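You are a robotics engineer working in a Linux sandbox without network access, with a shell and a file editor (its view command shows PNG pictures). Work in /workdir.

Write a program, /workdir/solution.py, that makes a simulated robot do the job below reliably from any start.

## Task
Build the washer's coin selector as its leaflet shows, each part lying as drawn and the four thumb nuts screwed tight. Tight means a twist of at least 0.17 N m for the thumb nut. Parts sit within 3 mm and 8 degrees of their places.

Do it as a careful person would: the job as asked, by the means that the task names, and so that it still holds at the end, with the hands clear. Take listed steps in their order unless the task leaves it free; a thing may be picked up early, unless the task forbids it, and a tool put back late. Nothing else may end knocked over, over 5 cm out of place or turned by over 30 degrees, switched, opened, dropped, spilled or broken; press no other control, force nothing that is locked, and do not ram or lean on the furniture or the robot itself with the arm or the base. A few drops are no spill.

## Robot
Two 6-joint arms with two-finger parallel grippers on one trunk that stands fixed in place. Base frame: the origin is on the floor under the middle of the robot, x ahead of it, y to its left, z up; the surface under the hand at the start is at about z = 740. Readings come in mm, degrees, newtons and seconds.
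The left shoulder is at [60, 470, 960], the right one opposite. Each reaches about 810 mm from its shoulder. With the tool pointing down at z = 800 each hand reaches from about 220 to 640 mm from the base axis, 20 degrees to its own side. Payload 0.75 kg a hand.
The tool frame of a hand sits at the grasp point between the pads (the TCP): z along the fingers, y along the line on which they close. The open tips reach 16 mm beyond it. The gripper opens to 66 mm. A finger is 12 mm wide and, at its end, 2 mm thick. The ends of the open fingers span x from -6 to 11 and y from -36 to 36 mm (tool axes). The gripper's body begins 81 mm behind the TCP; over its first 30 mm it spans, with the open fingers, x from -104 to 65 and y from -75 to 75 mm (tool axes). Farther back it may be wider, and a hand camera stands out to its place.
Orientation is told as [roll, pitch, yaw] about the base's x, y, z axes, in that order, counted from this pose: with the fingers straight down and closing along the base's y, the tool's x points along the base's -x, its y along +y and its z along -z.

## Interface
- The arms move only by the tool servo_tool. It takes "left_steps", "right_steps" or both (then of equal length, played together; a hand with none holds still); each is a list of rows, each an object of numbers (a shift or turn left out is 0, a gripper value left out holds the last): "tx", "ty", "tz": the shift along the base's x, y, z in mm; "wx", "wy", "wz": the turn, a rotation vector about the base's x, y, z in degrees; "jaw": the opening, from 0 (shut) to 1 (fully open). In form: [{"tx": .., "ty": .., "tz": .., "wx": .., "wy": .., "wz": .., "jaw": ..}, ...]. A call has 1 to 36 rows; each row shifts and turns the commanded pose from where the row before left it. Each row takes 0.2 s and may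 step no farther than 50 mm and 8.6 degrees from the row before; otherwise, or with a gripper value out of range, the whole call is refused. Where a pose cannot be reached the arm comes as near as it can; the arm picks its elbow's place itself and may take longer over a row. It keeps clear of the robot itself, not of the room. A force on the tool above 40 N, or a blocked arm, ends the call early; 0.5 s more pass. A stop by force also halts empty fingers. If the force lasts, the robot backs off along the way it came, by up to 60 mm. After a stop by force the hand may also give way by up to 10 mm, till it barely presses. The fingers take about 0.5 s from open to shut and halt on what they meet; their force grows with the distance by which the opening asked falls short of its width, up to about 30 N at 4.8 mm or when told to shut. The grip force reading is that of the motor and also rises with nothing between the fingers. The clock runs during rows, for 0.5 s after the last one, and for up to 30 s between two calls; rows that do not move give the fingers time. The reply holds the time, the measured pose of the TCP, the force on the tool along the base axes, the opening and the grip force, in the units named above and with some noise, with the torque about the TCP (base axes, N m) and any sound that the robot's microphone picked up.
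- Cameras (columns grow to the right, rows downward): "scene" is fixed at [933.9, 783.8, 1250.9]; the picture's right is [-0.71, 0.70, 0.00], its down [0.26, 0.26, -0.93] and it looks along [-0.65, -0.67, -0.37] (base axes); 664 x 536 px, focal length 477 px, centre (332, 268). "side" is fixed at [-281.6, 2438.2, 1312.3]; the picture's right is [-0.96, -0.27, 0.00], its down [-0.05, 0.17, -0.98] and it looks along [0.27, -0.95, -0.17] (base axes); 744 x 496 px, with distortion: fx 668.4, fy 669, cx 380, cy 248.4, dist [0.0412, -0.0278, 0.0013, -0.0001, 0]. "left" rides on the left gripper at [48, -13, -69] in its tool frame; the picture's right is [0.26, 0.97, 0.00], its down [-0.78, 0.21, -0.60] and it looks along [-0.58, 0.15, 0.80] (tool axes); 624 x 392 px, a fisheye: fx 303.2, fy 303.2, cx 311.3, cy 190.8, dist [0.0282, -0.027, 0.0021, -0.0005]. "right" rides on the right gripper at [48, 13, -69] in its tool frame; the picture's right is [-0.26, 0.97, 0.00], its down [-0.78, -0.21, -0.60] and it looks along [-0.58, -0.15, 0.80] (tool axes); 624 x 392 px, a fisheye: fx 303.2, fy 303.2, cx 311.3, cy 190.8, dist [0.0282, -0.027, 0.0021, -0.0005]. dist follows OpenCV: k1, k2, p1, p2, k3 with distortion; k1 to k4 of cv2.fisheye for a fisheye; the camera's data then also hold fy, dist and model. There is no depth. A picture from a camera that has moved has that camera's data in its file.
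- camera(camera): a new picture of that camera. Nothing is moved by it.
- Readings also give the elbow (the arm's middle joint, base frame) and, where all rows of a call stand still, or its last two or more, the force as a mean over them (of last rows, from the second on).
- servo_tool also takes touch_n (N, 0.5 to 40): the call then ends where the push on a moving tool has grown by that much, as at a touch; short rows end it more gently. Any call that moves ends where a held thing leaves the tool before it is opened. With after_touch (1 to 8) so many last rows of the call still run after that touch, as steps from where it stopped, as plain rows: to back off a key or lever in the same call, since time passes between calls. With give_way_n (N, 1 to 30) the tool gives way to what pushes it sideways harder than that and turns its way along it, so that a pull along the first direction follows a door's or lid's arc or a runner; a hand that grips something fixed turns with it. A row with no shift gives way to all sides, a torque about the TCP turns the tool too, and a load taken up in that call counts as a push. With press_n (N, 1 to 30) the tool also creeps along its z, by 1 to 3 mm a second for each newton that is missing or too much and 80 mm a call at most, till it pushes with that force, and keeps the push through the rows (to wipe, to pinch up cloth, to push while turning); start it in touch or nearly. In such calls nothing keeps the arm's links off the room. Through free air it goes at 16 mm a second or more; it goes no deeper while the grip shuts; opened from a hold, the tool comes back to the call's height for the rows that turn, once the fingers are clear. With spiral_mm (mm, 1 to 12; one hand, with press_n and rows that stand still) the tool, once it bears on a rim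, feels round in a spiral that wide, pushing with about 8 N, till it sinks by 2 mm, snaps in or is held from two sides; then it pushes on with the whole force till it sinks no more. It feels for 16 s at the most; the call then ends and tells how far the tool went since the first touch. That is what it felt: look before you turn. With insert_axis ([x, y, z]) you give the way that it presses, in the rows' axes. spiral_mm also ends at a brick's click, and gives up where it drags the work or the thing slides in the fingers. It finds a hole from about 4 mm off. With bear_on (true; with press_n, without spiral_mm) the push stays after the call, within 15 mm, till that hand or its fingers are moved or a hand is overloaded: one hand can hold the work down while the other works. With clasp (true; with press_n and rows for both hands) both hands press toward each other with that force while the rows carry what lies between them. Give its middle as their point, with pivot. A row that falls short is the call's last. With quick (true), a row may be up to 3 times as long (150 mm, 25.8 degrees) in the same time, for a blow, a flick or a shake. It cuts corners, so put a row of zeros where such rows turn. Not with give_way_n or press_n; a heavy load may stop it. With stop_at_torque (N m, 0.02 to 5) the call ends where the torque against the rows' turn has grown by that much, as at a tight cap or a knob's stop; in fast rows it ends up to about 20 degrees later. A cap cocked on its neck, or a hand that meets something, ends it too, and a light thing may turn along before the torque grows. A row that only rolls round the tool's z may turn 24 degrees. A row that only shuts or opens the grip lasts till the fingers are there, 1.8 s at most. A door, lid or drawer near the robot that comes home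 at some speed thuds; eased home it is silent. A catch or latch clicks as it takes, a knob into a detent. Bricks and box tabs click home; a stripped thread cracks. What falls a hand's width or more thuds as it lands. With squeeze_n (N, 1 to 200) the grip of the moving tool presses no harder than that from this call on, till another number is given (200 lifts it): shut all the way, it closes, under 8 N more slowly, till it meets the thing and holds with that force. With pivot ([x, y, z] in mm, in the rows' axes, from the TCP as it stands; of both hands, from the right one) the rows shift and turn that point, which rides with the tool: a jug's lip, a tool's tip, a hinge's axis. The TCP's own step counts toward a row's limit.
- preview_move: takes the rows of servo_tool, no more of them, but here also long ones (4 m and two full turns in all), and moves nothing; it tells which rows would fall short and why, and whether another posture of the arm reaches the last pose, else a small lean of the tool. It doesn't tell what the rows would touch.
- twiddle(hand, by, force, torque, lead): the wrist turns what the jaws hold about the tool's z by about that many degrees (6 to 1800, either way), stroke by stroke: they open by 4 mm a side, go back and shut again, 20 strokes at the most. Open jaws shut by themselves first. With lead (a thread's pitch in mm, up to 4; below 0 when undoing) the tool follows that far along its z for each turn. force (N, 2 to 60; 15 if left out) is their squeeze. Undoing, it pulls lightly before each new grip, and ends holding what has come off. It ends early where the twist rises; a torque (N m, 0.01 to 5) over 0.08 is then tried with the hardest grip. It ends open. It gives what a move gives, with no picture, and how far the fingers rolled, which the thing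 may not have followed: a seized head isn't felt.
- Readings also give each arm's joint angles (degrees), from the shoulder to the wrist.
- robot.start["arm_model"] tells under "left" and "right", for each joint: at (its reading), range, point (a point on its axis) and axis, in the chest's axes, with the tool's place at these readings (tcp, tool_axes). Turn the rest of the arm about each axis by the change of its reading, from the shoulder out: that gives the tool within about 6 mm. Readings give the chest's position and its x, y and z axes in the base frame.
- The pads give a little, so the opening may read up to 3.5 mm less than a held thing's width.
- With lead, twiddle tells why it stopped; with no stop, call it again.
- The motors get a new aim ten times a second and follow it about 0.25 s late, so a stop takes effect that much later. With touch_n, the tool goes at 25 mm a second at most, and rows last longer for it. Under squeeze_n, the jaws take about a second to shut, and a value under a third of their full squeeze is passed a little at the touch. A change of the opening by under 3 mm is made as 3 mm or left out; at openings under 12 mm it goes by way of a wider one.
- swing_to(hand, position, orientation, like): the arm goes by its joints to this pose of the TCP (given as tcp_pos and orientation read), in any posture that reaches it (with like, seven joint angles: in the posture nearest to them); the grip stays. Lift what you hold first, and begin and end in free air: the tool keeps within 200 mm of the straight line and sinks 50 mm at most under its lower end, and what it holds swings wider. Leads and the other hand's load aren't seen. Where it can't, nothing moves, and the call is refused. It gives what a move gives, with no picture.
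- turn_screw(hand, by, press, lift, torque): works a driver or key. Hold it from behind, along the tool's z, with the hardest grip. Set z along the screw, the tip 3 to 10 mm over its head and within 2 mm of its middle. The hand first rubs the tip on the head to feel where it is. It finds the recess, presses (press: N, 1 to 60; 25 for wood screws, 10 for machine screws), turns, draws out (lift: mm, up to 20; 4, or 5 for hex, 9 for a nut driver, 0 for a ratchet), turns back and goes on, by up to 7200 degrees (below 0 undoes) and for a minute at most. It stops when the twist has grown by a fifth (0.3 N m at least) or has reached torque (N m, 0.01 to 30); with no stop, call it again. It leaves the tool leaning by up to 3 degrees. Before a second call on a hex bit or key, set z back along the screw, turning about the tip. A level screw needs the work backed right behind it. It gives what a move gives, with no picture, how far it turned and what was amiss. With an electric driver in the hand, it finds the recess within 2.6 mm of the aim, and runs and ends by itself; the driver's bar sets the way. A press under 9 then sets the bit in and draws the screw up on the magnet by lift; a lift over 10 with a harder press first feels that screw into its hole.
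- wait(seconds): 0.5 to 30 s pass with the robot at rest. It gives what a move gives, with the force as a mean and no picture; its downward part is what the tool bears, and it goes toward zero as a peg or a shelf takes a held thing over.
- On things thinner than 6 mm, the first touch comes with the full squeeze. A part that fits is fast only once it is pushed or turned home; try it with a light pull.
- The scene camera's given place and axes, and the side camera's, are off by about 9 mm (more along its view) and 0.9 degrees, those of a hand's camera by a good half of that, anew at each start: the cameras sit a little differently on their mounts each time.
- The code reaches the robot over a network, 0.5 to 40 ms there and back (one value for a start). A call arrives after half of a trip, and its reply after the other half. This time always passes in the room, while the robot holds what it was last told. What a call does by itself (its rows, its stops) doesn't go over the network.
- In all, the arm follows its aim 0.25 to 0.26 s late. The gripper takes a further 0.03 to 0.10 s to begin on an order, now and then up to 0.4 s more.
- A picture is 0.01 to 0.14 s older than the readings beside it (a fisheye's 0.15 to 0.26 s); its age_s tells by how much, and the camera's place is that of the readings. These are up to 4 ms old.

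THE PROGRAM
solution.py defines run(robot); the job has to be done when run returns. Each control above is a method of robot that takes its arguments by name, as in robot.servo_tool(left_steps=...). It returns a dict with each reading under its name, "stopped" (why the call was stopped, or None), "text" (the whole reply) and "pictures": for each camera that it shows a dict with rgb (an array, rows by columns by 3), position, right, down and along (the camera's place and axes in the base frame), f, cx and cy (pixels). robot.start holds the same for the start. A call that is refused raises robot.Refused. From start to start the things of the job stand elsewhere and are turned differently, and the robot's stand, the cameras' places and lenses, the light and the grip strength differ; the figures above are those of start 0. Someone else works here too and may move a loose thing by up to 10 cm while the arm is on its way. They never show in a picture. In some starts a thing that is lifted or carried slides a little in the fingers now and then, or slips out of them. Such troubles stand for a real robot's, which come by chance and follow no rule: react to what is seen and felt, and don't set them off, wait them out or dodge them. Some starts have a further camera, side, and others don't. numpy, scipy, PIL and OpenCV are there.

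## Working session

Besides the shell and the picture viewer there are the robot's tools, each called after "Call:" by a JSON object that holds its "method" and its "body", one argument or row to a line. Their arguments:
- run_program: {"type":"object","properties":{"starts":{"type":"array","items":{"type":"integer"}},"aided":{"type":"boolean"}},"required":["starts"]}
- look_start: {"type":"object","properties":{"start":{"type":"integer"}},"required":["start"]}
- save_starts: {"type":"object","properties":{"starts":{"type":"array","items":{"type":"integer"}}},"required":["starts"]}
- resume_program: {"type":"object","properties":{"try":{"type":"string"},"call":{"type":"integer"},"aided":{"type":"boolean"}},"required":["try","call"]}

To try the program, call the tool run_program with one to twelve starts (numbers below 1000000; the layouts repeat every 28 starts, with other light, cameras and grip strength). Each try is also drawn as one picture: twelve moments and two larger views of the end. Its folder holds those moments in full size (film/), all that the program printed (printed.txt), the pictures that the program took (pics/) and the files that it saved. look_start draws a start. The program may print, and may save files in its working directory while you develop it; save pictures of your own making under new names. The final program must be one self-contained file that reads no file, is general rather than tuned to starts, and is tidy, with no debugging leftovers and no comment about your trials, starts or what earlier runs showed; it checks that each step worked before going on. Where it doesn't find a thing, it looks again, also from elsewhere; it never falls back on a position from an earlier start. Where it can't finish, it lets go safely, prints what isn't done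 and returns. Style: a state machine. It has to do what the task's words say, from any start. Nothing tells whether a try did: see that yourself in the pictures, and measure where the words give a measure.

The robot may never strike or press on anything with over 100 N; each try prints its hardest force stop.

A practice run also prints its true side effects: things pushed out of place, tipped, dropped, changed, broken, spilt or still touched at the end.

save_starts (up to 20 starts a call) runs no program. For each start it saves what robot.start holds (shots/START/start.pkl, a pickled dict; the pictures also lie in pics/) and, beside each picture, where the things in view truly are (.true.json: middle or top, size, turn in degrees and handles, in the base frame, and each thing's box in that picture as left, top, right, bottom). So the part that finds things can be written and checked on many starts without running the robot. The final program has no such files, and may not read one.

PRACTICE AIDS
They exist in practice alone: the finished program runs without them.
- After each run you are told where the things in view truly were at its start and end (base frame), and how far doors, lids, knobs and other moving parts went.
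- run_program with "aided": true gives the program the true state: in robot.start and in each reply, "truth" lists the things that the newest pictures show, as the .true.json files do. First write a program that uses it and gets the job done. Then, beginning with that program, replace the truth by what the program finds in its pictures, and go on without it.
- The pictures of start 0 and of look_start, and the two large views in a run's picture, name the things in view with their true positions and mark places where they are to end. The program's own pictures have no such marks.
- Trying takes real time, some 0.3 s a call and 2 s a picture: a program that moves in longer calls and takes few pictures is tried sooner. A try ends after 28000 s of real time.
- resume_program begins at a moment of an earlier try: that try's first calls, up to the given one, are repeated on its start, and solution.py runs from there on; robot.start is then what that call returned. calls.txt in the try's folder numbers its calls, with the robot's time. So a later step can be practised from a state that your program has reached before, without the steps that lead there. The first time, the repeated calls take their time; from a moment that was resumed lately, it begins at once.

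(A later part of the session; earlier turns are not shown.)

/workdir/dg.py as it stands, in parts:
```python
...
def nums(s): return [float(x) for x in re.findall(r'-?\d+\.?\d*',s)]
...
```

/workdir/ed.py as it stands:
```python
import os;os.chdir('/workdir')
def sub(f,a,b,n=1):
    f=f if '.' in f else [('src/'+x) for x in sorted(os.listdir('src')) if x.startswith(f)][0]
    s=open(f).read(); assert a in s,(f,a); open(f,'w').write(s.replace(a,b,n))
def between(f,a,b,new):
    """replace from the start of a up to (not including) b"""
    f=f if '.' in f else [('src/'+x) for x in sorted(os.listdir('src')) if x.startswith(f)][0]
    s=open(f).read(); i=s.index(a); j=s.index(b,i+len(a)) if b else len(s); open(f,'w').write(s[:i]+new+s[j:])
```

Call:
{"method": "run_program", "body": {
  "starts": [7,8,2,4,12,14,17,24]
}}

```text
start 7: the program ran to its end; ended at 2407 s after 1311 calls; force stops 1, the hardest at 47 N; side effects: none; picture: runs/033_start7/film.png
truly, at the start (base frame, mm): long coin ramp middle [340.0, -104.0, 758.0], turned -5.0 degrees; short coin ramp middle [424.0, -272.0, 758.0], turned -91.0 degrees; parting wedge middle [636.0, 141.0, 746.0], turned -69.0 degrees; brake magnet middle [420.0, -205.0, 758.0], turned 129.0 degrees; gauge roller middle [385.0, -295.0, 758.0], turned -17.0 degrees; bounce anvil middle [543.0, -325.0, 758.0], turned 16.0 degrees; coin cradle middle [320.0, 174.0, 758.0], turned 170.0 degrees; return lever middle [319.0, -265.0, 758.0], turned -99.0 degrees; counting switch middle [591.0, -38.0, 758.0], turned -106.0 degrees; selector cover middle [540.0, 325.0, 776.0], turned -90.0 degrees; cover spacer middle [520.0, -83.0, 759.0], turned 99.0 degrees; cover spacer middle [582.0, 171.0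, 759.0], turned 91.0 degrees; cover spacer middle [304.0, 322.0, 759.0], turned -84.0 degrees; cover spacer middle [396.0, 388.0, 759.0], turned -57.0 degrees; thumb nut middle [675.0, 306.0, 746.0], turned 154.0 degrees; thumb nut middle [297.0, 89.0, 757.0], turned 70.0 degrees
truly, at the end (base frame, mm): long coin ramp middle [512.0, 82.0, 768.0], turned -104.0 degrees; short coin ramp middle [471.0, 12.0, 768.0], turned 108.0 degrees; parting wedge middle [437.0, 50.0, 768.0], turned -91.0 degrees; brake magnet middle [537.0, 43.0, 768.0], turned 26.0 degrees; gauge roller middle [514.0, 16.0, 768.0], turned 151.0 degrees; bounce anvil middle [495.0, -33.0, 768.0], turned 89.0 degrees; coin cradle middle [470.0, 73.0, 768.0], turned -90.0 degrees; return lever middle [476.0, 137.0, 768.0], turned -91.0 degrees; counting switch middle [439.0, 4.0, 768.0], turned -90.0 degrees; selector cover middle [483.0, 49.0, 788.0], turned 90.0 degrees; cover spacer middle [536.0, -34.0, 769.0], turned 27.0 degrees; cover spacer middle [430.0, -33.0, 769.0], turned 41.0 degrees; cover spacer middle [537.0, 132.0, 769.0], turned -114.0 degrees; cover spacer middle [431.0, 133.0, 769.0], turned -178.0 degrees; thumb nut middle [430.0, -33.0, 787.0], turned 111.0 degrees; thumb nut middle [536.0, -34.0, 787.0], turned 95.0 degrees
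The coin selector is built.
MB 773 calls 1311 real 3918 cpu 196

start 8: the program ran to its end; ended at 2417 s after 1402 calls; force stops 0; side effects: none; picture: runs/033_start8/film.png
truly, at the start (base frame, mm): long coin ramp middle [651.0, 148.0, 747.0], turned -119.0 degrees; short coin ramp middle [464.0, -345.0, 758.0], turned -15.0 degrees; parting wedge middle [294.0, -10.0, 758.0], turned 124.0 degrees; brake magnet middle [599.0, -142.0, 758.0], turned -115.0 degrees; gauge roller middle [417.0, -284.0, 758.0], turned 50.0 degrees; bounce anvil middle [573.0, -356.0, 758.0], turned -119.0 degrees; coin cradle middle [324.0, -210.0, 758.0], turned -79.0 degrees; return lever middle [347.0, -285.0, 758.0], turned 23.0 degrees; counting switch middle [497.0, -137.0, 758.0], turned -36.0 degrees; selector cover middle [540.0, 325.0, 776.0], turned -90.0 degrees; cover spacer middle [348.0, -36.0, 759.0], turned 27.0 degrees; cover spacer middle [604.0, 204.0, 759.0], turned 40.0 degrees; cover spacer middle [388.0, 346.0, 759.0], turned -177.0 degrees; cover spacer middle [451.0, 512.0, 746.0], turned -2.0 degrees; thumb nut middle [447.0, -95.0, 757.0], turned -67.0 degrees; thumb nut middle [420.0, 209.0, 757.0], turned -164.0 degrees
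truly, at the end (base frame, mm): long coin ramp middle [512.0, 80.0, 768.0], turned -106.0 degrees; short coin ramp middle [470.0, 10.0, 768.0], turned 106.0 degrees; parting wedge middle [436.0, 50.0, 768.0], turned -92.0 degrees; brake magnet middle [536.0, 40.0, 768.0], turned 84.0 degrees; gauge roller middle [512.0, 12.0, 768.0], turned -174.0 degrees; bounce anvil middle [492.0, -35.0, 768.0], turned -92.0 degrees; coin cradle middle [471.0, 71.0, 768.0], turned -92.0 degrees; return lever middle [479.0, 135.0, 768.0], turned -93.0 degrees; counting switch middle [437.0, 3.0, 768.0], turned -92.0 degrees; selector cover middle [484.0, 47.0, 788.0], turned 88.0 degrees; cover spacer middle [533.0, -38.0, 769.0], turned 55.0 degrees; cover spacer middle [539.0, 128.0, 769.0], turned 15.0 degrees; cover spacer middle [427.0, -33.0, 769.0], turned -93.0 degrees; thumb nut middle [533.0, -37.0, 787.0], turned 108.0 degrees; thumb nut middle [539.0, 128.0, 787.0], turned -116.0 degrees; thumb nut middle [427.0, -33.0, 787.0], turned -57.0 degrees
The coin selector is built.
MB 379 calls 1402 real 4122 cpu 122

start 2: the program ran to its end; ended at 1292 s after 699 calls; force stops 0; side effects: none; picture: runs/033_start2/film.png
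truly, at the start (base frame, mm): long coin ramp middle [341.0, 4.0, 758.0], turned 4.0 degrees; short coin ramp middle [407.0, -255.0, 758.0], turned 27.0 degrees; parting wedge middle [640.0, -127.0, 746.0], turned -92.0 degrees; brake magnet middle [382.0, 122.0, 758.0], turned 68.0 degrees; gauge roller middle [572.0, -319.0, 758.0], turned 10.0 degrees; bounce anvil middle [604.0, -325.0, 758.0], turned 7.0 degrees; coin cradle middle [486.0, -136.0, 758.0], turned 71.0 degrees; return lever middle [316.0, -248.0, 758.0], turned 77.0 degrees; counting switch middle [382.0, -61.0, 758.0], turned 99.0 degrees; selector cover middle [540.0, 325.0, 776.0], turned -90.0 degrees; cover spacer middle [642.0, 302.0, 748.0], turned -126.0 degrees; cover spacer middle [356.0, 165.0, 759.0], turned 114.0 degrees; cover spacer middle [318.0, 357.0, 759.0], turned -116.0 degrees; cover spacer middle [374.0, 384.0, 759.0], turned 149.0 degrees; thumb nut middle [417.0, 178.0, 757.0], turned -68.0 degrees; thumb nut middle [361.0, 84.0, 757.0], turned -88.0 degrees
truly, at the end (base frame, mm): long coin ramp middle [513.0, 83.0, 768.0], turned -104.0 degrees; short coin ramp middle [473.0, 12.0, 768.0], turned -72.0 degrees; parting wedge middle [334.0, 10.0, 757.0], turned -148.0 degrees; brake magnet middle [538.0, 44.0, 768.0], turned 117.0 degrees; gauge roller middle [516.0, 16.0, 768.0], turned 114.0 degrees; bounce anvil middle [498.0, -32.0, 768.0], turned 90.0 degrees; coin cradle middle [486.0, -136.0, 758.0], turned 71.0 degrees; return lever middle [316.0, -249.0, 758.0], turned 77.0 degrees; counting switch middle [382.0, -62.0, 758.0], turned 99.0 degrees; selector cover middle [540.0, 325.0, 776.0], turned -90.0 degrees; cover spacer middle [642.0, 302.0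, 748.0], turned -126.0 degrees; cover spacer middle [356.0, 165.0, 759.0], turned 114.0 degrees; cover spacer middle [318.0, 357.0, 759.0], turned -116.0 degrees; cover spacer middle [374.0, 384.0, 759.0], turned 149.0 degrees; thumb nut middle [417.0, 178.0, 757.0], turned -68.0 degrees; thumb nut middle [361.0, 84.0, 757.0], turned -88.0 degrees
Not done: wedge not fitted, switch not fitted, lever not fitted, cradle not fitted, spacer not fitted, spacer not fitted, spacer not fitted, spacer not fitted, cover not fitted, nut not fitted, nut not fitted, nut not fitted, nut not fitted
MB 836 calls 699 real 1754 cpu 248

start 4: the program ran to its end; ended at 2698 s after 1575 calls; force stops 0; side effects: none; picture: runs/033_start4/film.png
truly, at the start (base frame, mm): long coin ramp middle [614.0, 76.0, 758.0], turned 30.0 degrees; short coin ramp middle [417.0, -317.0, 758.0], turned -4.0 degrees; parting wedge middle [364.0, 174.0, 758.0], turned -8.0 degrees; brake magnet middle [382.0, -46.0, 758.0], turned 162.0 degrees; gauge roller middle [372.0, -225.0, 758.0], turned -149.0 degrees; bounce anvil middle [608.0, -298.0, 758.0], turned -138.0 degrees; coin cradle middle [389.0, 17.0, 758.0], turned -74.0 degrees; return lever middle [514.0, -250.0, 758.0], turned -16.0 degrees; counting switch middle [587.0, -19.0, 758.0], turned 23.0 degrees; selector cover middle [540.0, 375.0, 776.0], turned -90.0 degrees; cover spacer middle [295.0, 82.0, 759.0], turned 128.0 degrees; cover spacer middle [306.0, 155.0, 759.0], turned 52.0 degrees; cover spacer middle [420.0, 390.0, 759.0], turned -90.0 degrees; cover spacer middle [396.0, 564.0, 746.0], turned 2.0 degrees; thumb nut middle [632.0, 240.0, 748.0], turned 5.0 degrees; thumb nut middle [379.0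, 358.0, 757.0], turned 73.0 degrees
truly, at the end (base frame, mm): long coin ramp middle [509.0, 139.0, 768.0], turned -105.0 degrees; short coin ramp middle [468.0, 69.0, 768.0], turned 107.0 degrees; parting wedge middle [433.0, 108.0, 768.0], turned -91.0 degrees; brake magnet middle [533.0, 99.0, 768.0], turned 115.0 degrees; gauge roller middle [509.0, 72.0, 768.0], turned 89.0 degrees; bounce anvil middle [490.0, 23.0, 768.0], turned -91.0 degrees; coin cradle middle [467.0, 130.0, 768.0], turned -90.0 degrees; return lever middle [474.0, 193.0, 768.0], turned -92.0 degrees; counting switch middle [434.0, 61.0, 768.0], turned -91.0 degrees; selector cover middle [481.0, 106.0, 788.0], turned 89.0 degrees; cover spacer middle [425.0, 24.0, 769.0], turned 139.0 degrees; cover spacer middle [535.0, 188.0, 769.0], turned 158.0 degrees; cover spacer middle [429.0, 191.0, 769.0], turned 62.0 degrees; cover spacer middle [531.0, 22.0, 769.0], turned -67.0 degrees; thumb nut middle [425.0, 24.0, 787.0], turned -82.0 degrees; thumb nut middle [531.0, 22.0, 787.0], turned -29.0 degrees
The coin selector is built.
MB 384 calls 1575 real 4498 cpu 190

start 12: the program ran to its end; ended at 549 s after 315 calls; force stops 0; side effects: none; picture: runs/033_start12/film.png
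truly, at the start (base frame, mm): long coin ramp middle [622.0, 174.0, 756.0], turned 43.0 degrees; short coin ramp middle [505.0, -251.0, 758.0], turned -113.0 degrees; parting wedge middle [631.0, 36.0, 752.0], turned 116.0 degrees; brake magnet middle [566.0, -152.0, 758.0], turned -62.0 degrees; gauge roller middle [322.0, -260.0, 758.0], turned -148.0 degrees; bounce anvil middle [360.0, -302.0, 758.0], turned -44.0 degrees; coin cradle middle [299.0, -21.0, 758.0], turned 90.0 degrees; return lever middle [424.0, -242.0, 758.0], turned 23.0 degrees; counting switch middle [311.0, 33.0, 758.0], turned -131.0 degrees; selector cover middle [540.0, 325.0, 776.0], turned -90.0 degrees; cover spacer middle [329.0, -81.0, 759.0], turned -78.0 degrees; cover spacer middle [444.0, 242.0, 759.0], turned 52.0 degrees; cover spacer middle [375.0, 329.0, 759.0], turned 123.0 degrees; cover spacer middle [450.0, 384.0, 759.0], turned -49.0 degrees; thumb nut middle [384.0, 291.0, 757.0], turned 93.0 degrees; thumb nut middle [346.0, -41.0, 757.0], turned 16.0 degrees
truly, at the end (base frame, mm): long coin ramp middle [513.0, 83.0, 768.0], turned -104.0 degrees; short coin ramp middle [473.0, 12.0, 768.0], turned -72.0 degrees; parting wedge middle [655.0, 36.0, 747.0], turned 82.0 degrees; brake magnet middle [538.0, 44.0, 768.0], turned 146.0 degrees; gauge roller middle [515.0, 16.0, 768.0], turned 31.0 degrees; bounce anvil middle [497.0, -32.0, 768.0], turned 90.0 degrees; coin cradle middle [299.0, -21.0, 758.0], turned 90.0 degrees; return lever middle [424.0, -242.0, 758.0], turned 22.0 degrees; counting switch middle [311.0, 33.0, 758.0], turned -131.0 degrees; selector cover middle [540.0, 325.0, 776.0], turned -90.0 degrees; cover spacer middle [329.0, -81.0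, 759.0], turned -78.0 degrees; cover spacer middle [444.0, 242.0, 759.0], turned 52.0 degrees; cover spacer middle [375.0, 329.0, 759.0], turned 123.0 degrees; cover spacer middle [450.0, 384.0, 759.0], turned -49.0 degrees; thumb nut middle [384.0, 291.0, 757.0], turned 92.0 degrees; thumb nut middle [346.0, -41.0, 757.0], turned 16.0 degrees
Not done: wedge not fitted, switch not fitted, lever not fitted, cradle not fitted, spacer not fitted, spacer not fitted, spacer not fitted, spacer not fitted, cover not fitted, nut not fitted, nut not fitted, nut not fitted, nut not fitted
MB 371 calls 315 real 817 cpu 72

start 14: the program ran to its end; ended at 1286 s after 724 calls; force stops 0; side effects: none; picture: runs/033_start14/film.png
truly, at the start (base frame, mm): long coin ramp middle [411.0, -285.0, 758.0], turned -150.0 degrees; short coin ramp middle [357.0, -414.0, 758.0], turned 114.0 degrees; parting wedge middle [302.0, -274.0, 758.0], turned -164.0 degrees; brake magnet middle [614.0, -274.0, 758.0], turned 75.0 degrees; gauge roller middle [472.0, -385.0, 758.0], turned -12.0 degrees; bounce anvil middle [533.0, -378.0, 758.0], turned -41.0 degrees; coin cradle middle [605.0, -227.0, 758.0], turned -57.0 degrees; return lever middle [633.0, -431.0, 749.0], turned 90.0 degrees; counting switch middle [558.0, -282.0, 758.0], turned 67.0 degrees; selector cover middle [540.0, 225.0, 776.0], turned -90.0 degrees; cover spacer middle [382.0, -20.0, 759.0], turned -114.0 degrees; cover spacer middle [338.0, -5.0, 759.0], turned -31.0 degrees; cover spacer middle [444.0, 257.0, 759.0], turned -55.0 degrees; cover spacer middle [390.0, 408.0, 746.0], turned -177.0 degrees; thumb nut middle [349.0, 194.0, 757.0], turned -15.0 degrees; thumb nut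 middle [291.0, 89.0, 757.0], turned 101.0 degrees
truly, at the end (base frame, mm): long coin ramp middle [513.0, -17.0, 768.0], turned 76.0 degrees; short coin ramp middle [473.0, -88.0, 768.0], turned 108.0 degrees; parting wedge middle [438.0, -50.0, 768.0], turned -91.0 degrees; brake magnet middle [538.0, -56.0, 768.0], turned 60.0 degrees; gauge roller middle [515.0, -84.0, 768.0], turned -102.0 degrees; bounce anvil middle [497.0, -132.0, 768.0], turned 89.0 degrees; coin cradle middle [471.0, -27.0, 768.0], turned -91.0 degrees; return lever middle [477.0, 38.0, 768.0], turned -90.0 degrees; counting switch middle [441.0, -95.0, 768.0], turned -90.0 degrees; selector cover middle [540.0, 225.0, 776.0], turned -90.0 degrees; cover spacer middle [382.0, -20.0, 759.0], turned -114.0 degrees; cover spacer middle [338.0, -5.0, 759.0], turned -31.0 degrees; cover spacer middle [444.0, 257.0, 759.0], turned -55.0 degrees; cover spacer middle [390.0, 408.0, 746.0], turned -177.0 degrees; thumb nut middle [349.0, 194.0, 757.0], turned -15.0 degrees; thumb nut middle [291.0, 89.0, 757.0], turned 101.0 degrees
Not done: spacer not fitted, spacer not fitted, spacer not fitted, spacer not fitted, cover not fitted, nut not fitted, nut not fitted, nut not fitted, nut not fitted
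MB 350 calls 724 real 1567 cpu 123

start 17: the program ran to its end; ended at 533 s after 284 calls; force stops 0; side effects: none; picture: runs/033_start17/film.png
truly, at the start (base frame, mm): long coin ramp middle [385.0, -156.0, 758.0], turned 28.0 degrees; short coin ramp middle [328.0, -242.0, 758.0], turned -171.0 degrees; parting wedge middle [327.0, 114.0, 758.0], turned 114.0 degrees; brake magnet middle [633.0, 28.0, 747.0], turned 89.0 degrees; gauge roller middle [490.0, -346.0, 758.0], turned 91.0 degrees; bounce anvil middle [414.0, -261.0, 758.0], turned 151.0 degrees; coin cradle middle [344.0, 4.0, 758.0], turned 163.0 degrees; return lever middle [353.0, -299.0, 758.0], turned -179.0 degrees; counting switch middle [642.0, -169.0, 749.0], turned -91.0 degrees; selector cover middle [540.0, 325.0, 776.0], turned -90.0 degrees; cover spacer middle [286.0, 141.0, 759.0], turned 141.0 degrees; cover spacer middle [326.0, 65.0, 759.0], turned 178.0 degrees; cover spacer middle [387.0, 328.0, 759.0], turned 64.0 degrees; cover spacer middle [426.0, 513.0, 746.0], turned 1.0 degrees; thumb nut middle [348.0, -98.0, 757.0], turned -15.0 degrees; thumb nut middle [372.0, 163.0, 757.0], turned -52.0 degrees
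truly, at the end (base frame, mm): long coin ramp middle [513.0, 83.0, 768.0], turned -105.0 degrees; short coin ramp middle [473.0, 12.0, 768.0], turned -72.0 degrees; parting wedge middle [438.0, 50.0, 768.0], turned -90.0 degrees; brake magnet middle [633.0, 28.0, 747.0], turned 89.0 degrees; gauge roller middle [515.0, 16.0, 768.0], turned 33.0 degrees; bounce anvil middle [497.0, -32.0, 768.0], turned -89.0 degrees; coin cradle middle [344.0, 4.0, 758.0], turned 163.0 degrees; return lever middle [353.0, -299.0, 758.0], turned -179.0 degrees; counting switch middle [642.0, -169.0, 749.0], turned -91.0 degrees; selector cover middle [540.0, 325.0, 776.0], turned -90.0 degrees; cover spacer middle [286.0, 141.0, 759.0], turned 141.0 degrees; cover spacer middle [326.0, 65.0, 759.0], turned 178.0 degrees; cover spacer middle [387.0, 328.0, 759.0], turned 64.0 degrees; cover spacer middle [426.0, 513.0, 746.0], turned 1.0 degrees; thumb nut middle [348.0, -98.0, 757.0], turned -15.0 degrees; thumb nut middle [372.0, 163.0, 757.0], turned -51.0 degrees
Not done: magnet not fitted, switch not fitted, lever not fitted, cradle not fitted, spacer not fitted, spacer not fitted, spacer not fitted, spacer not fitted, cover not fitted, nut not fitted, nut not fitted, nut not fitted, nut not fitted
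MB 378 calls 284 real 792 cpu 125

start 24: the program ran to its end; ended at 2494 s after 1900 calls; force stops 0; side effects: cs nut2 is still touched; picture: runs/033_start24/film.png
truly, at the start (base frame, mm): long coin ramp middle [353.0, -90.0, 758.0], turned -47.0 degrees; short coin ramp middle [602.0, -453.0, 758.0], turned 175.0 degrees; parting wedge middle [389.0, -306.0, 758.0], turned 102.0 degrees; brake magnet middle [640.0, -177.0, 747.0], turned -90.0 degrees; gauge roller middle [611.0, -418.0, 758.0], turned -88.0 degrees; bounce anvil middle [504.0, -498.0, 758.0], turned 15.0 degrees; coin cradle middle [305.0, -285.0, 758.0], turned 47.0 degrees; return lever middle [388.0, -421.0, 758.0], turned -125.0 degrees; counting switch middle [665.0, -236.0, 747.0], turned -179.0 degrees; selector cover middle [540.0, 225.0, 776.0], turned -90.0 degrees; cover spacer middle [445.0, 163.0, 759.0], turned 8.0 degrees; cover spacer middle [412.0, 77.0, 759.0], turned -40.0 degrees; cover spacer middle [396.0, 235.0, 759.0], turned 5.0 degrees; cover spacer middle [406.0, 366.0, 759.0], turned -80.0 degrees; thumb nut middle [580.0, 18.0, 757.0], turned -100.0 degrees; thumb nut middle [317.0, 39.0, 757.0], turned 100.0 degrees
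truly, at the end (base frame, mm): long coin ramp middle [520.0, -6.0, 768.0], turned 80.0 degrees; short coin ramp middle [485.0, -80.0, 768.0], turned -68.0 degrees; parting wedge middle [447.0, -44.0, 768.0], turned -86.0 degrees; brake magnet middle [547.0, -44.0, 768.0], turned -73.0 degrees; gauge roller middle [526.0, -74.0, 768.0], turned 7.0 degrees; bounce anvil middle [511.0, -123.0, 768.0], turned -87.0 degrees; coin cradle middle [479.0, -20.0, 768.0], turned -86.0 degrees; return lever middle [480.0, 45.0, 768.0], turned -85.0 degrees; counting switch middle [453.0, -90.0, 768.0], turned -86.0 degrees; selector cover middle [496.0, -40.0, 798.0], turned -85.0 degrees; cover spacer middle [436.0, 37.0, 769.0], turned -114.0 degrees; cover spacer middle [553.0, -121.0, 769.0], turned -36.0 degrees; cover spacer middle [446.0, -128.0, 769.0], turned 108.0 degrees; cover spacer middle [541.0, 45.0, 769.0], turned -18.0 degrees; thumb nut middle [436.0, 38.0, 789.0], turned -157.0 degrees; thumb nut middle [553.0, -121.0, 808.0], turned 138.0 degrees
MB 307 calls 1900 real 4909 cpu 171
```

```bash
cd /workdir; cat dg.py | head -30; python3 dg.py 033_start2 | tail -80 | cut -c1-220
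```

```text
"""dg.py run_prefix...: compact digest"""
import sys,glob,re,os
import numpy as np
def nums(s): return [float(x) for x in re.findall(r'-?\d+\.?\d*',s)]
for d in [d for a in sys.argv[1:] for d in sorted(glob.glob('/workdir/runs/'+a+'*'))]:
    out=[];last=None
    for l in open(d+'/notes.txt'):
        m=re.match(r'\[(\d+)\] +(.*)',l)
        if not m: out.append('\n'+l.strip()[:150]);continue
        n,t=int(m[1]),m[2]
        if t.startswith('plan'):
            k=re.match(r'plan (.*) (left|right) cost (\S+) (\w+) leans (\S+) (\S+)',t);out.append(f"|{n} {k[1].replace(' ','')[:6]} {k[2][0].upper()}{'>' if k[4]=='relay' else ''}{float(k[5]):.0f}/{float(k[6]):.0f}")
        elif t.startswith(('peck','! peck')): v=nums(t);out.append(f"{'P' if t[0]=='!' else 'p'}{v[-2]-v[-1]:.0f}"+('' if v[-2]-v[-1]<-2.2 else f"({np.hypot(v[-3],v[-4]):.1f})"))
        elif t.startswith(('CHECK','INSPECT')):
            v=nums(t);sc=v[-7];far=abs(v[-1]-6*('nut' in t and t[0]=='C'))>1.5 or np.hypot(v[-2],v[-3])>1.2 or np.linalg.norm(v[-6:-3])>3.5
            if t[0]=='C' or far or sc<.4: out.append(t[0]+(t.split()[1][:4] if t[0]=='I' else '')+f"{sc:.2f}"[1:]+(f"(z{v[-1]:.1f},xy{np.hypot(v[-2],v[-3]):.1f},a{np.linalg.norm(v[-6:-3]):.0f})" if far else ''))
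        elif t.startswith('! slid?'): v=nums(t);out.append('SLID' if v[1]>v[0]+.12 else f's{v[0]:.1f}')
        elif t.startswith('grip'):
            v=nums(t)
            if not -4<v[0]-v[1]<2.5: out.append(f'GRIP{v[0]:.0f}/{v[1]:.0f}')
        elif t.startswith('seen') and nums(t)[0]<.5: out.append(f'seen{nums(t)[0]:.2f}')
        elif t.startswith('near') and nums(t)[0]<.45: out.append(f'near{nums(t)[0]:.2f}')
        elif t.startswith('>>') and 'torque' in t: out.append('TQ')
        elif t.startswith('>>'): out.append(f'[{n} {t[3:75]}]')
        elif t.startswith('!'): out.append(f'[{n}{t[:100]}]')
        elif t.startswith('== ') and t.split()[1] not in('choose','approach','grasp','carry','insert','check','put_home','start_nut','nip_up','doubt_nut','give_up_hold'): out.append(t.split()[1].upper()[:7])
        elif t.startswith(('stop','Trace')): out.append(t[:30])
    s=re.sub(r'\b(\S+)( \1(?= |$))+',lambda m:f"{m[1]}x{len(m[0].split())}",' '.join(out));print(os.path.basename(d),f'({n})',s,'\n')
033_start2 (697) SURVEY |71 roller R25/25 p4(8.5) p4(10.0) C.77 |100 shortr R20/20 p4(8.2) p4(10.0) C.92 |133 longra L15/15 p4(8.0) p4(10.7) C.92 |164 anvil R15/14 p2(3.8) p1(4.1) C.87 |197 magnet L19/20 seen0.29 SEARCH 

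033_start24 (1900) SURVEY SEARCHx2 [79! aside nut [580.53  18.88 757.54] 6.31] SET_DOW |100 roller R10/10 p4(7.8) p4(10.4) C.81 |131 shortr R10/10 p4(8.1) p4(11.0) C.92 |160 longra R20/20 P4(10.0) P4(10.6) P3(8.5) P4(11.
```

```bash
cd /workdir && python3 dg.py 033_start12 | tail -50 | cut -c1-220; echo; python3 dg.py 033_start17 | tail -40 | cut -c1-220
```

```text
033_start12 (313) SURVEY |71 roller R25/25 p4(7.8) p4(10.6) C.83 |100 shortr R20/20 p4(7.8) p4(10.2) C.91 |132 longra L>30/33 SET_DOW |152 longra L10/10 p4(7.8) p4(11.0) C.94 |181 anvil R20/20 p2(5.2) p0(5.0) C.81 |211 m


033_start17 (282) SURVEY SEARCH [75! aside magnet [623.13  25.15 746.3 ] 14.18] |78 roller R24/25 p4(8.4) p3(10.2) C.85 |111 shortr R15/15 p3(7.8) p3(10.5) C.89 |149 longra R35/35 p4(7.9) p4(11.4) C.85 |184 anvil R15/15 
```

```bash
cd /workdir && python3 - <<'EOF'
from ed import *
between('dg.py',"        elif t.startswith(('peck','! peck'))","        elif t.startswith(('CHECK'","""        elif t.startswith(('peck','! peck')):
            v=nums(t);ok='True' in t
            if t[0]=='!' or v[-1]>7: out.append(f"{'p' if ok else 'P'}{v[-3]:.0f}(xy{np.hypot(v[-5],v[-6]):.1f},t{v[-1]:.0f})")
""")
EOF
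python3 dg.py 033_start2 033_start12 033_start17 033_start14
```

```text
033_start2 (697) SURVEY |71 roller R25/25 C.77 |100 shortr R20/20 C.92 |133 longra L15/15 C.92 |164 anvil R15/14 C.87 |197 magnet L19/20 seen0.29 SEARCH |206 magnet L20/20 C.65 |238 wedge R>28/52 |241 wedge R>46/34 |243 wedge R>52/28 GRIP20/24 [256! give up hold] |258 wedge R>29/46 GRIP6/23 [269! give up hold] |271 wedge R>40/43 GRIP0/23 [284! give up hold] |286 wedge R>52/28 seen0.24 SEARCH |294 wedge R>40/52 SET_DOW |313 wedge L0/0 |316 wedge L>0/0 SET_DOW |335 wedge L>0/0 SET_DOW |354 wedge L>0/0 SET_DOW |373 wedge L>0/0 SET_DOW |392 wedge L>0/0 SET_DOW |411 wedge L>0/0 SET_DOW |430 wedge L>0/0 SET_DOW |449 wedge L>0/0 SET_DOW |468 wedge L>0/0 SET_DOW |487 wedge L>0/0 SET_DOW |506 wedge L>0/0 SET_DOW |525 wedge L>0/0 SET_DOW |544 wedge L>0/0 SET_DOW |563 wedge L>0/0 SET_DOW |582 wedge L>0/0 SET_DOW |601 wedge L>0/0 SET_DOW |620 wedge L>0/0 SET_DOW |639 wedge L>0/0 SET_DOW |658 wedge L>0/0 SET_DOW MAKE_WA [677! no plan wedge [335.65   8.31 756.72] 90.00] SEARCH MAKE_WA [681! no plan wedge [334.17   9.45 757.63] 90.49] SEARCH MAKE_WA [685! no plan wedge [334.2    9.49 757.46] 90.43] SEARCH MAKE_WA [689! no plan wedge [334.16   9.59 757.33] 90.21] SEARCH MAKE_WA [693! no plan wedge [334.08   9.49 757.47] 90.40] SEARCH MAKE_WA [697! no plan wedge [333.93   9.35 757.28] 90.35] FINISH 

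033_start24 (1900) SURVEY SEARCHx2 [79! aside nut [580.53  18.88 757.54] 6.31] SET_DOW |100 roller R10/10 C.81 |131 shortr R10/10 C.92 |160 longra R20/20 P1(xy0.6,t0) P0(xy0.8,t0) p8(xy0.1,t1) p11(xy0.4,t1) C.85 SEARCHx2 |258 anvil R>10/6 SET_DOW |277 anvil R0/0 C.80 |315 magnet R20/20 C.61 |353 wedge R1/0 C.76 |385 switch R20/20 C.87 |411 lever R30/30 C.77 |443 cradle R10/10 C.84 |479 spacer L0/0 C.75 |514 spacer L20/20 P3(xy0.3,t1) P3(xy1.0,t2) P1(xy0.3,t1) P2(xy1.2,t1) p9(xy1.0,t1) p38(xy1.3,t1) C.76 |577 spacer R20/20 C.72 |610 spacer L>0/0 SET_DOW |630 spacer R0/0 C.76 INSPECT |671 cover L35/35 C.40 |701 nut L0/0 C.87 [736! stroke left 288 0.25] TURN_NUx6 TQ [816! nip 1.39 friction 0.02 max 0.26] [827! nip 1.39 friction 0.02 max 0.28] |829 nut R5/5 P-3(xy3.5,t0) P-3(xy4.1,t1) P-3(xy1.2,t1) P-3(xy3.4,t1) P-3(xy2.2,t3) P-2(xy2.5,t2) SLID P-4(xy0.3,t2) P-3(xy0.1,t1) P-3(xy1.6,t0) P-3(xy1.9,t1) P-2(xy0.1,t2) P-2(xy0.4,t1) P-3(xy2.1,t0) P-2(xy1.8,t1) SLID P-4(xy2.2,t0) P-3(xy2.6,t1) SET_DOW |962 nut R10/10 P-5(xy3.4,t1) P-3(xy4.7,t1) P-4(xy2.0,t1) P-4(xy3.6,t1) P-4(xy1.3,t0) P-4(xy1.9,t0) P-4(xy1.2,t1) P-4(xy1.5,t0) P-4(xy1.6,t2) P-3(xy1.3,t1) SLID P-4(xy3.9,t1) P-4(xy4.1,t1) P-4(xy1.9,t0) P-4(xy2.0,t0) SET_DOW |1137 nut R20/20 s0.5 P-1(xy2.6,t1) P-1(xy3.0,t1) P-1(xy1.1,t2) P-0(xy0.9,t2) P0(xy0.8,t1) P-0(xy1.0,t2) P-1(xy0.8,t2) P-0(xy2.1,t3) P1(xy0.5,t2) P-0(xy1.1,t2) P0(xy1.3,t1) P0(xy3.4,t1) P1(xy1.4,t1) P0(xy1.6,t2) P0(xy3.6,t1) P1(xy3.7,t1) SET_DOW |1276 nut R25/25 P-3(xy0.8,t1) P-3(xy2.2,t2) P-3(xy1.7,t1) P-3(xy3.6,t1) P-2(xy0.7,t1) P-2(xy2.1,t2) P-2(xy2.6,t1) P-9(xy5.6,t3) P-2(xy1.0,t1) P-2(xy0.9,t2) P-2(xy0.4,t2) P-3(xy0.7,t1) P-3(xy1.9,t0) P-2(xy1.9,t0) P-2(xy1.9,t1) P-1(xy2.7,t2) SET_DOW |1403 nut R5/5 P-3(xy3.4,t0) P-3(xy4.2,t1) P-3(xy3.7,t1) P-3(xy3.9,t1) SLID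 P-4(xy0.4,t1) P-4(xy2.0,t1) P-3(xy0.6,t0) P-4(xy2.9,t1) P-4(xy4.0,t1) P-4(xy4.2,t0) P-3(xy3.5,t2) P-3(xy3.7,t1) P-3(xy1.2,t0) P-3(xy1.0,t1) P-3(xy4.4,t1) P-3(xy4.7,t2) SET_DOW |1575 nut R10/10 P-3(xy2.0,t2) P-3(xy2.2,t3) P-3(xy1.7,t1) P-4(xy2.9,t1) P-3(xy1.4,t3) P-3(xy2.3,t2) P-3(xy0.2,t1) P-2(xy1.2,t3) P-2(xy5.5,t1) P-2(xy5.4,t1) P-1(xy3.1,t0) P-1(xy4.8,t1) P-2(xy1.7,t0) P-2(xy1.5,t0) P-2(xy3.0,t0) P-2(xy5.3,t0) SET_DOW |1714 nut R20/20 P-2(xy2.3,t2) P-3(xy3.4,t1) P-2(xy2.1,t0) P-3(xy3.4,t1) P-2(xy1.1,t1) P-3(xy4.0,t2) P-2(xy1.5,t1) P-2(xy2.2,t1) P-3(xy5.7,t1) P-2(xy4.8,t1) P-3(xy0.7,t0) P-4(xy3.2,t0) s0.5 P-3(xy1.9,t2) P-4(xy1.4,t1) P-3(xy3.9,t1) P-3(xy5.2,t1) SET_DOW |1858 nut R35/35 P-2(xy2.5,t0) P-2(xy3.8,t0) stop call limit 

033_start12 (313) SURVEY |71 roller R25/25 C.83 |100 shortr R20/20 C.91 |132 longra L>30/33 SET_DOW |152 longra L10/10 C.94 |181 anvil R20/20 C.81 |211 magnet R>10/10 SET_DOW |231 magnet L20/20 C.70 |271 wedge L>39/45 |273 wedge L>40/46 near0.34 near0.38 GRIP0/23 [289! give up hold] |291 wedge L>44/47 MAKE_WA [293! no plan wedge [660.07  37.42 746.97] 0.00] SEARCH MAKE_WA [297! no plan wedge [659.37  37.29 746.83] 0.32] SEARCH MAKE_WA [301! no plan wedge [659.33  37.66 746.86] 0.30] SEARCH MAKE_WA [305! no plan wedge [660.05  37.83 746.69] 0.36] SEARCH MAKE_WA [309! no plan wedge [659.5   37.12 746.81] 0.26] SEARCH MAKE_WA [313! no plan wedge [659.46  37.43 746.88] 0.32] FINISH 

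033_start17 (282) SURVEY SEARCH [75! aside magnet [623.13  25.15 746.3 ] 14.18] |78 roller R24/25 C.85 |111 shortr R15/15 C.89 |149 longra R35/35 C.85 |184 anvil R15/15 C.77 |216 wedge L0/0 C.83 MAKE_WA [252! no plan magnet [624.52  25.05 746.39] 0.00] SEARCH |256 magnet L42/39 MAKE_WA [258! no plan magnet [623.89  24.52 745.96] 0.00] SEARCH |262 magnet L42/39 MAKE_WA [264! no plan magnet [623.69  24.39 745.99] 0.00] SEARCH |268 magnet L42/39 MAKE_WA [270! no plan magnet [623.5   24.55 746.23] 0.00] SEARCH |274 magnet L42/39 MAKE_WA [276! no plan magnet [621.97  25.28 745.3 ] 0.00] SEARCH |280 magnet L43/41 MAKE_WA [282! no plan magnet [623.17  24.84 746.36] 0.00] FINISH 

033_start14 (722) SURVEY SEARCHx6 |96 roller R4/5 C.86 |136 shortr R1/0 C.90 |165 longra R20/20 C.87 |203 anvil R0/0 seen0.07 SEARCHx7 |276 anvil R5/5 C.82 |313 magnet R15/17 P2(xy0.1,t0) C.57 |351 wedge R0/0 C.82 |380 switch R0/0 C.86 |406 lever R>25/41 SET_DOW |425 lever L10/10 C.74 |457 cradle R10/10 C.81 SEARCHx27 FINISH 
```

```bash
cd /workdir && cat q.py vk.py | head -60; python3 q.py 033_start2 238 336 | cut -c1-200
```

```text
from dev import *
r=Run('runs/'+sys.argv[1]); a,b=int(sys.argv[2]),int(sys.argv[3])
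for n in range(a,b+1):
    if n not in r.calls: continue
    name,_,k,q=r.calls[n]
    if name=='camera': print(n,'camera'); continue
    s='left' if 'left_steps' in k or k.get('hand')=='left' else 'right'
    rows=k.get(s+'_steps'); o={a:b for a,b in k.items() if not a.endswith('_steps') and a not in('like','position','orientation','hand')}
    tot={a:round(sum(x.get(a,0) for x in rows),1) for a in ('tx','ty','tz','wx','wy','wz')} if rows else ''
    print(n,name,len(rows) if rows else '',[v for v in tot.values()] if tot else '',o,'->',q[s+'_tcp_pos'],q[s+'_joint angles'],q[s+'_force'],q[s+'_grip_width'],q['time_s'],q['stopped'] or '')
"""vk.py run:from-to:tag ... crops of kept pictures"""
from dev import *
ims=[];R={}
for a in sys.argv[1:]:
    d,rng,tag=a.split(':');lo,_,hi=rng.partition('-');r=R.setdefault(d,None) or Run('runs/'+d);R[d]=r
    for k in r.keeps:
        if int(lo)<=k[2]<=int(hi or lo) and k[1] in tag.split(','):
            p=r.picture(k);it=r.items(k);S,T=it[0];c=T[:3,3];ims.append(overlay(p,it,crop=(p.project(c),(min(S.reach,100)+8)*303/np.linalg.norm(c-p.eye)),size=300,text=f'{k[2]} {k[1]}',r=.8))
sheet(ims,min(5,len(ims)));print(len(ims))
238 camera
239 servo_tool 17 [-216.6, 359.8, 83.7, 7.1, 20.1, 42.0] {} -> [296.6, 429.9, 940.1] [8.6, -16.7, 0.0, 131.3, 1.4, 66.4, 4.7] [8.9, -1.8, -1.2] 65.7 416.2 
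240 servo_tool 26 [322.2, 303.2, -140.8, 10.7, -29.5, 87.7] {} -> [625.9, -128.2, 796.3] [26.6, 61.9, 0.0, 42.5, 18.8, 54.0, -68.3] [3.0, 1.5, 2.8] 42.8 422.0 
241 camera
242 servo_tool 25 [7.0, 23.3, 5.3, 7.6, -24.8, -82.3] {} -> [631.7, -106.8, 797.4] [42.5, 65.5, 0.0, 43.1, -49.0, 51.6, 67.4] [1.3, 1.8, 2.5] 48.0 431.3 
243 camera
244 servo_tool 10 [-1.8, 3.9, -0.1, -4.8, -4.6, 1.2] {} -> [627.8, -102.6, 796.9] [44.3, 66.9, 0.0, 43.1, -56.9, 53.4, 70.6] [-12.8, -14.0, 5.2] 53.0 437.2 
245 camera
246 servo_tool 2 [2.1, -4.0, -2.6, 0.0, -0.0, -0.9] {} -> [628.9, -101.8, 793.8] [44.3, 67.3, 0.0, 43.0, -57.1, 52.9, 71.6] [-9.6, -8.7, 4.2] 36.9 438.7 
247 swing_to   {} -> [634.2, -106.9, 799.9] [43.7, 67.0, 0.0, 42.7, -57.4, 53.1, 72.0] [1.9, 1.9, -6.4] 36.9 439.5 
248 swing_to   {} -> [630.8, -107.4, 788.5] [43.9, 67.7, 0.0, 43.6, -58.3, 52.5, 72.8] [2.5, 2.6, 3.5] 36.9 440.8 
249 camera
250 swing_to   {} -> [637.2, -114.1, 782.5] [43.0, 67.7, 0.0, 45.2, -60.5, 50.2, 75.7] [9.8, 9.3, -4.6] 36.9 442.2 
251 swing_to   {} -> [631.4, -115.2, 763.6] [43.2, 68.7, 0.0, 46.6, -61.1, 49.1, 76.6] [-0.5, 0.3, 5.8] 36.9 443.5 
252 camera
253 swing_to   {} -> [637.9, -113.9, 786.0] [43.2, 68.6, 0.0, 42.8, -59.6, 52.3, 75.5] [-8.6, -7.9, 0.4] 36.9 444.9 
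254 swing_to   {} -> [630.3, -114.5, 763.8] [43.7, 69.8, 0.0, 44.4, -60.9, 51.4, 77.5] [4.9, 5.5, 6.1] 36.3 446.2 
255 camera
256 servo_tool 1 [0, 0, 0, 0, 0, 0] {} -> [630.5, -114.4, 763.9] [43.7, 69.9, 0.0, 44.4, -61.2, 51.4, 77.1] [-3.3, -2.6, 8.1] 19.5 447.7 
257 servo_tool 1 [0, 0, 0, 0, 0, 0] {} -> [631.3, -115.9, 763.7] [43.5, 69.9, 0.0, 44.3, -61.0, 51.5, 77.1] [-10.4, -10.8, 9.1] 36.6 448.7 
258 servo_tool 8 [6.5, 12.1, 64.8, 1.5, -2.1, -0.3] {} -> [630.0, -107.3, 797.5] [44.3, 67.5, 0.0, 42.3, -57.8, 54.7, 72.3] [4.0, 3.2, -7.0] 66.0 451.0 
259 servo_tool 36 [-4.7, -53.3, -29.4, -64.9, 25.7, 143.5] {} -> [629.1, -152.0, 794.3] [27.5, 54.8, 0.0, 57.8, 8.9, 39.1, -147.3] [2.7, 0.4, 3.7] 48.0 461.4 
260 servo_tool 1 [0, 0, 0, 0, 0, 0] {} -> [629.0, -152.0, 794.0] [27.5, 54.9, 0.0, 57.8, 8.9, 39.1, -147.3] [1.6, 1.3, 3.7] 48.0 462.2 
261 camera
262 servo_tool 2 [2.7, 4.6, -0.3, 0.0, -0.1, 1.3] {} -> [629.1, -150.0, 789.5] [27.5, 55.7, 0.0, 57.0, 9.6, 39.3, -148.9] [-17.1, -9.1, 2.5] 31.9 463.7 
263 swing_to   {} -> [635.9, -145.9, 802.1] [27.5, 55.7, 0.0, 54.9, 9.6, 40.2, -148.6] [-5.6, -1.6, -4.2] 31.9 464.5 
264 swing_to   {} -> [630.9, -145.0, 785.6] [27.8, 56.9, 0.0, 55.4, 9.7, 39.4, -148.8] [-0.4, -0.3, 2.9] 31.9 465.8 
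265 camera
266 swing_to   {} -> [641.7, -135.5, 791.6] [28.1, 57.5, 0.0, 54.4, 10.4, 35.8, -149.3] [-14.5, -6.8, 3.0] 31.9 467.2 
267 swing_to   {} -> [633.5, -134.0, 761.7] [28.6, 60.1, 0.0, 54.8, 10.6, 34.6, -149.5] [6.0, 1.4, 10.7] 31.9 468.5 
268 camera
269 servo_tool 1 [0, 0, 0, 0, 0, 0] {} -> [634.4, -127.0, 770.7] [29.0, 59.4, 0.0, 54.9, 11.0, 33.8, -149.6] [1.6, 1.4, 10.6] 6.5 470.2 
270 servo_tool 1 [0, 0, 0, 0, 0, 0] {} -> [631.9, -129.3, 762.0] [28.9, 60.1, 0.0, 54.9, 10.9, 34.1, -149.6] [-11.1, -5.0, 6.7] 31.0 471.2 
271 servo_tool 8 [5.3, -13.1, 59.0, 0.9, -1.8, 0.1] {} -> [631.2, -144.0, 795.1] [27.7, 54.9, 0.0, 58.2, 11.1, 36.4, -150.7] [17.8, 9.0, -7.1] 65.7 473.5 
272 servo_tool 35 [-3.2, -1.9, -16.9, 93.5, 46.7, -146.2] {} -> [631.3, -148.4, 798.3] [30.2, 50.5, 0.0, 70.5, -8.7, 18.8, 49.0] [-3.4, -1.8, 4.0] 47.7 483.7 
273 camera
274 servo_tool 2 [2.4, 7.2, 0.1, 0.2, -0.3, 1.2] {} -> [632.0, -141.2, 795.1] [30.6, 51.6, 0.0, 69.1, -7.6, 18.9, 47.4] [-13.0, -7.8, 2.8] 31.6 485.3 
275 swing_to   {} -> [638.1, -139.0, 804.7] [30.5, 51.5, 0.0, 67.6, -7.0, 19.5, 46.9] [-1.4, -0.7, -5.5] 31.6 486.1 
276 swing_to   {} -> [635.2, -140.0, 791.0] [30.5, 52.6, 0.0, 68.0, -7.0, 18.7, 46.9] [2.1, 2.2, 4.0] 31.6 487.4 
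277 camera
278 swing_to   {} -> [644.6, -128.6, 796.6] [31.1, 54.2, 0.0, 64.6, -8.3, 18.5, 48.7] [-12.3, -8.8, 2.9] 31.6 488.8 
279 swing_to   {} -> [634.9, -127.7, 765.4] [31.6, 56.7, 0.0, 65.5, -9.3, 16.7, 49.3] [0.9, -0.1, 7.0] 31.6 490.1 
280 camera
281 swing_to   {} -> [636.5, -129.5, 774.1] [31.6, 56.0, 0.0, 64.6, -10.9, 19.4, 52.0] [0.3, 0.0, -7.5] 31.6 491.4 
282 swing_to   {} -> [632.7, -127.9, 765.2] [31.9, 56.7, 0.0, 64.8, -10.4, 18.9, 51.1] [1.0, 0.4, 7.2] 31.9 492.7 
283 camera
284 servo_tool 1 [0, 0, 0, 0, 0, 0] {} -> [630.7, -124.3, 763.8] [32.2, 56.7, 0.0, 65.2, -10.6, 18.1, 51.8] [1.3, 0.2, 2.4] 0.0 494.2 
285 servo_tool 1 [0, 0, 0, 0, 0, 0] {} -> [629.6, -119.8, 765.5] [32.6, 56.7, 0.0, 65.1, -10.9, 17.9, 51.9] [6.2, 3.8, 3.7] 31.3 495.2 
286 servo_tool 8 [3.4, -8.4, 57.8, 1.1, -1.8, 0.2] {} -> [630.1, -134.7, 798.0] [31.1, 51.7, 0.0, 68.1, -6.4, 20.2, 46.4] [13.3, 9.9, -8.0] 66.0 497.5 
287 servo_tool 14 [-5.5, 41.6, -17.3, -36.6, -16.3, 2.1] {} -> [627.0, -95.0, 796.1] [44.6, 66.6, 0.0, 44.0, -57.1, 51.3, 69.7] [-13.5, -12.3, 5.8] 58.0 503.4 
288 camera
289 servo_tool 13 [-43.4, -57.5, 99.5, 8.2, 32.6, 23.1] {} -> [585.6, -149.1, 884.4] [31.8, 44.2, 0.0, 57.8, -1.4, 57.3, 5.1] [17.8, 10.5, -3.1] 66.0 507.6 
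290 camera
291 servo_tool 10 [10.0, -6.2, -13.4, -20.2, -9.7, 55.7] {} -> [593.3, -155.0, 885.9] [30.8, 45.2, 0.0, 55.6, -0.9, 58.8, -56.0] [-15.3, -8.3, -0.1] 66.0 510.7 
292 camera
293 servo_tool 18 [-9.9, 21.3, 18.9, 40.4, 20.2, -111.1] {} -> [583.8, -138.0, 888.2] [32.8, 45.1, 0.0, 55.3, -1.5, 58.9, 65.7] [-3.2, -1.3, -5.3] 66.0 515.4 
294 camera
295 servo_tool 24 [58.3, 26.1, -114.9, 51.3, 34.3, -75.3] {} -> [641.6, -108.1, 792.6] [26.2, 61.5, 0.0, 48.9, 32.7, 39.1, 129.9] [1.7, 0.6, 3.6] 48.0 524.3 
296 camera
297 servo_tool 2 [-3.3, 2.9, -8.9, 0.1, -0.1, 0.1] {} -> [640.4, -108.0, 783.4] [26.2, 62.4, 0.0, 48.9, 33.4, 38.6, 129.2] [3.1, 1.9, 3.9] 31.9 525.9 
298 swing_to   {} -> [642.7, -108.3, 785.7] [26.1, 62.4, 0.0, 48.7, 33.5, 38.3, 129.0] [2.8, 2.0, -7.0] 31.9 526.6 
299 swing_to   {} -> [640.7, -107.8, 776.8] [26.2, 63.0, 0.0, 49.1, 34.0, 37.5, 128.6] [2.4, 1.1, 3.2] 31.9 527.9 
300 camera
301 swing_to   {} -> [649.1, -105.4, 786.8] [26.0, 63.1, 0.0, 48.1, 36.0, 36.4, 126.0] [-12.8, -5.7, 3.2] 31.9 529.3 
302 swing_to   {} -> [641.5, -107.3, 755.5] [26.3, 65.5, 0.0, 48.6, 36.1, 35.4, 125.9] [3.3, 1.4, 3.0] 31.9 530.6 
303 camera
304 servo_tool 1 [0, 0, 0, 0, 0, 0] {} -> [641.1, -107.0, 754.5] [26.3, 65.6, 0.0, 48.6, 36.2, 35.3, 125.8] [-6.5, -2.6, 5.3] 13.0 532.1 
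305 servo_tool 5 [3.4, 1.9, 48.9, 0.5, -1.4, -0.1] {} -> [640.0, -108.7, 779.7] [26.3, 62.3, 0.0, 50.1, 33.8, 37.1, 128.6] [13.2, 6.0, -8.5] 13.0 533.7 
306 camera
307 servo_tool 30 [-303.4, 107.8, -27.4, 13.4, -48.9, 134.8] {} -> [339.6, -0.3, 775.0] [43.1, 53.8, 0.0, 74.3, 58.2, 63.7, -23.4] [-7.4, -8.9, 5.5] 13.0 541.5 
308 swing_to   {} -> [346.0, 2.6, 780.3] [42.8, 53.8, 0.0, 73.3, 58.4, 63.7, -24.3] [-0.6, 0.3, -7.3] 13.0 542.3 
309 swing_to   {} -> [341.5, 1.0, 768.2] [43.0, 54.9, 0.0, 73.5, 58.7, 63.3, -24.7] [2.9, 1.5, 2.4] 13.0 543.5 
310 camera
311 servo_tool 7 [0.9, -0.8, -3.7, 0.3, -0.0, -0.1] {} -> [341.0, 0.7, 766.2] [42.9, 55.2, 0.0, 73.9, 59.6, 63.3, -25.4] [-1.9, -3.8, 7.0] 13.0 546.0 
312 servo_tool 1 [0, 0, 0, 0, 0, 0] {} -> [341.4, 0.0, 763.9] [42.8, 55.3, 0.0, 74.2, 59.6, 62.7, -25.9] [2.3, 1.8, 4.3] 18.6 547.3 
313 servo_tool 8 [24.7, -24.7, 37.5, 0.8, -1.0, -0.4] {} -> [360.9, -22.4, 791.3] [39.5, 51.7, 0.0, 75.4, 57.4, 66.2, -25.1] [7.8, 7.8, -4.4] 65.4 550.0 
314 servo_tool 19 [-61.3, -408.6, 137.2, -49.0, -18.0, -36.3] {} -> [303.9, -427.6, 940.0] [10.8, -16.5, 0.0, 131.1, -1.3, 64.6, 14.7] [9.3, 1.8, 0.4] 65.7 554.9 
315 servo_tool 20 [39.1, -420.3, -126.2, -0.8, -0.8, -121.4] {} -> [333.5, 11.9, 810.0] [58.8, 47.2, 0.0, 64.4, 1.0, 70.2, -66.0] [-3.7, 6.9, 3.9] 57.7 559.4 
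316 camera
317 servo_tool 14 [8.0, 11.4, -3.3, -0.6, -1.2, -62.4] {} -> [341.7, 24.4, 809.0] [57.2, 45.4, 0.0, 68.0, 1.3, 67.6, -130.1] [0.9, -1.9, 4.2] 47.7 570.4 
318 camera
319 servo_tool 3 [-0.5, -2.7, -8.5, -0.2, -0.4, -0.2] {} -> [340.2, 25.1, 797.9] [57.4, 46.7, 0.0, 67.9, 1.1, 67.2, -129.8] [-7.0, 12.5, 2.5] 31.6 572.2 
320 swing_to   {} -> [340.2, 18.6, 802.2] [57.8, 46.6, 0.0, 67.1, 1.2, 66.9, -129.5] [0.5, -1.8, -7.0] 31.6 573.0 
321 swing_to   {} -> [342.2, 22.3, 792.9] [57.4, 47.5, 0.0, 67.4, 1.2, 66.3, -129.9] [1.0, -1.9, 3.2] 31.6 574.2 
322 camera
323 swing_to   {} -> [341.8, 13.1, 796.3] [57.8, 47.5, 0.0, 66.6, 1.4, 65.4, -129.7] [-5.9, 10.3, 2.2] 31.6 575.6 
324 swing_to   {} -> [341.1, 20.8, 770.4] [57.7, 49.8, 0.0, 67.5, 0.9, 63.9, -129.8] [1.1, -0.1, 3.4] 31.6 576.9 
325 camera
326 servo_tool 1 [0, 0, 0, 0, 0, 0] {} -> [341.2, 21.6, 769.5] [57.6, 50.0, 0.0, 67.5, 0.9, 64.0, -130.1] [-4.7, 7.0, 4.0] 13.0 578.4 
327 servo_tool 5 [3.4, -4.4, 46.4, -1.5, -1.0, -0.2] {} -> [342.5, 23.9, 796.6] [57.3, 47.4, 0.0, 66.7, 0.9, 67.8, -130.4] [1.8, -1.3, -6.0] 13.0 580.0 
328 camera
329 servo_tool 17 [-11.9, -3.1, -35.9, 0.3, 2.4, 64.2] {} -> [334.5, 15.4, 779.4] [58.4, 48.3, 0.0, 68.7, 1.3, 63.0, -65.4] [-0.9, 0.9, 3.6] 13.0 585.0 
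330 swing_to   {} -> [334.0, 12.7, 782.5] [58.6, 48.0, 0.0, 68.6, 1.4, 62.9, -65.2] [2.4, -2.5, -6.6] 13.0 585.8 
331 swing_to   {} -> [336.2, 15.3, 772.6] [58.3, 49.0, 0.0, 68.9, 1.2, 61.9, -65.6] [0.9, -2.3, 4.1] 13.0 587.1 
332 camera
333 servo_tool 7 [-0.2, -1.8, -3.9, 0.1, -0.0, 0.2] {} -> [337.1, 16.6, 769.2] [58.3, 49.5, 0.0, 68.4, 0.9, 62.2, -65.2] [2.4, -2.6, 10.0] 13.0 589.6 
334 servo_tool 1 [0, 0, 0, 0, 0, 0] {} -> [337.7, 15.1, 767.3] [58.3, 49.7, 0.0, 68.5, 0.9, 61.6, -65.3] [-1.0, 0.8, 2.4] 22.0 590.5 
335 servo_tool 8 [2.0, -4.4, 56.7, -1.6, -1.1, -0.6] {} -> [337.6, 16.7, 805.8] [58.2, 45.9, 0.0, 67.9, 0.8, 66.3, -65.5] [3.9, -4.6, -7.3] 66.0 593.1 
336 servo_tool 6 [-0.7, 6.4, -14.6, 2.6, 2.1, 1.5] {} -> [338.5, 16.1, 808.8] [58.1, 46.9, 0.0, 65.3, 1.1, 69.3, -64.9] [-1.2, 1.5, 3.5] 48.0 601.0 
```

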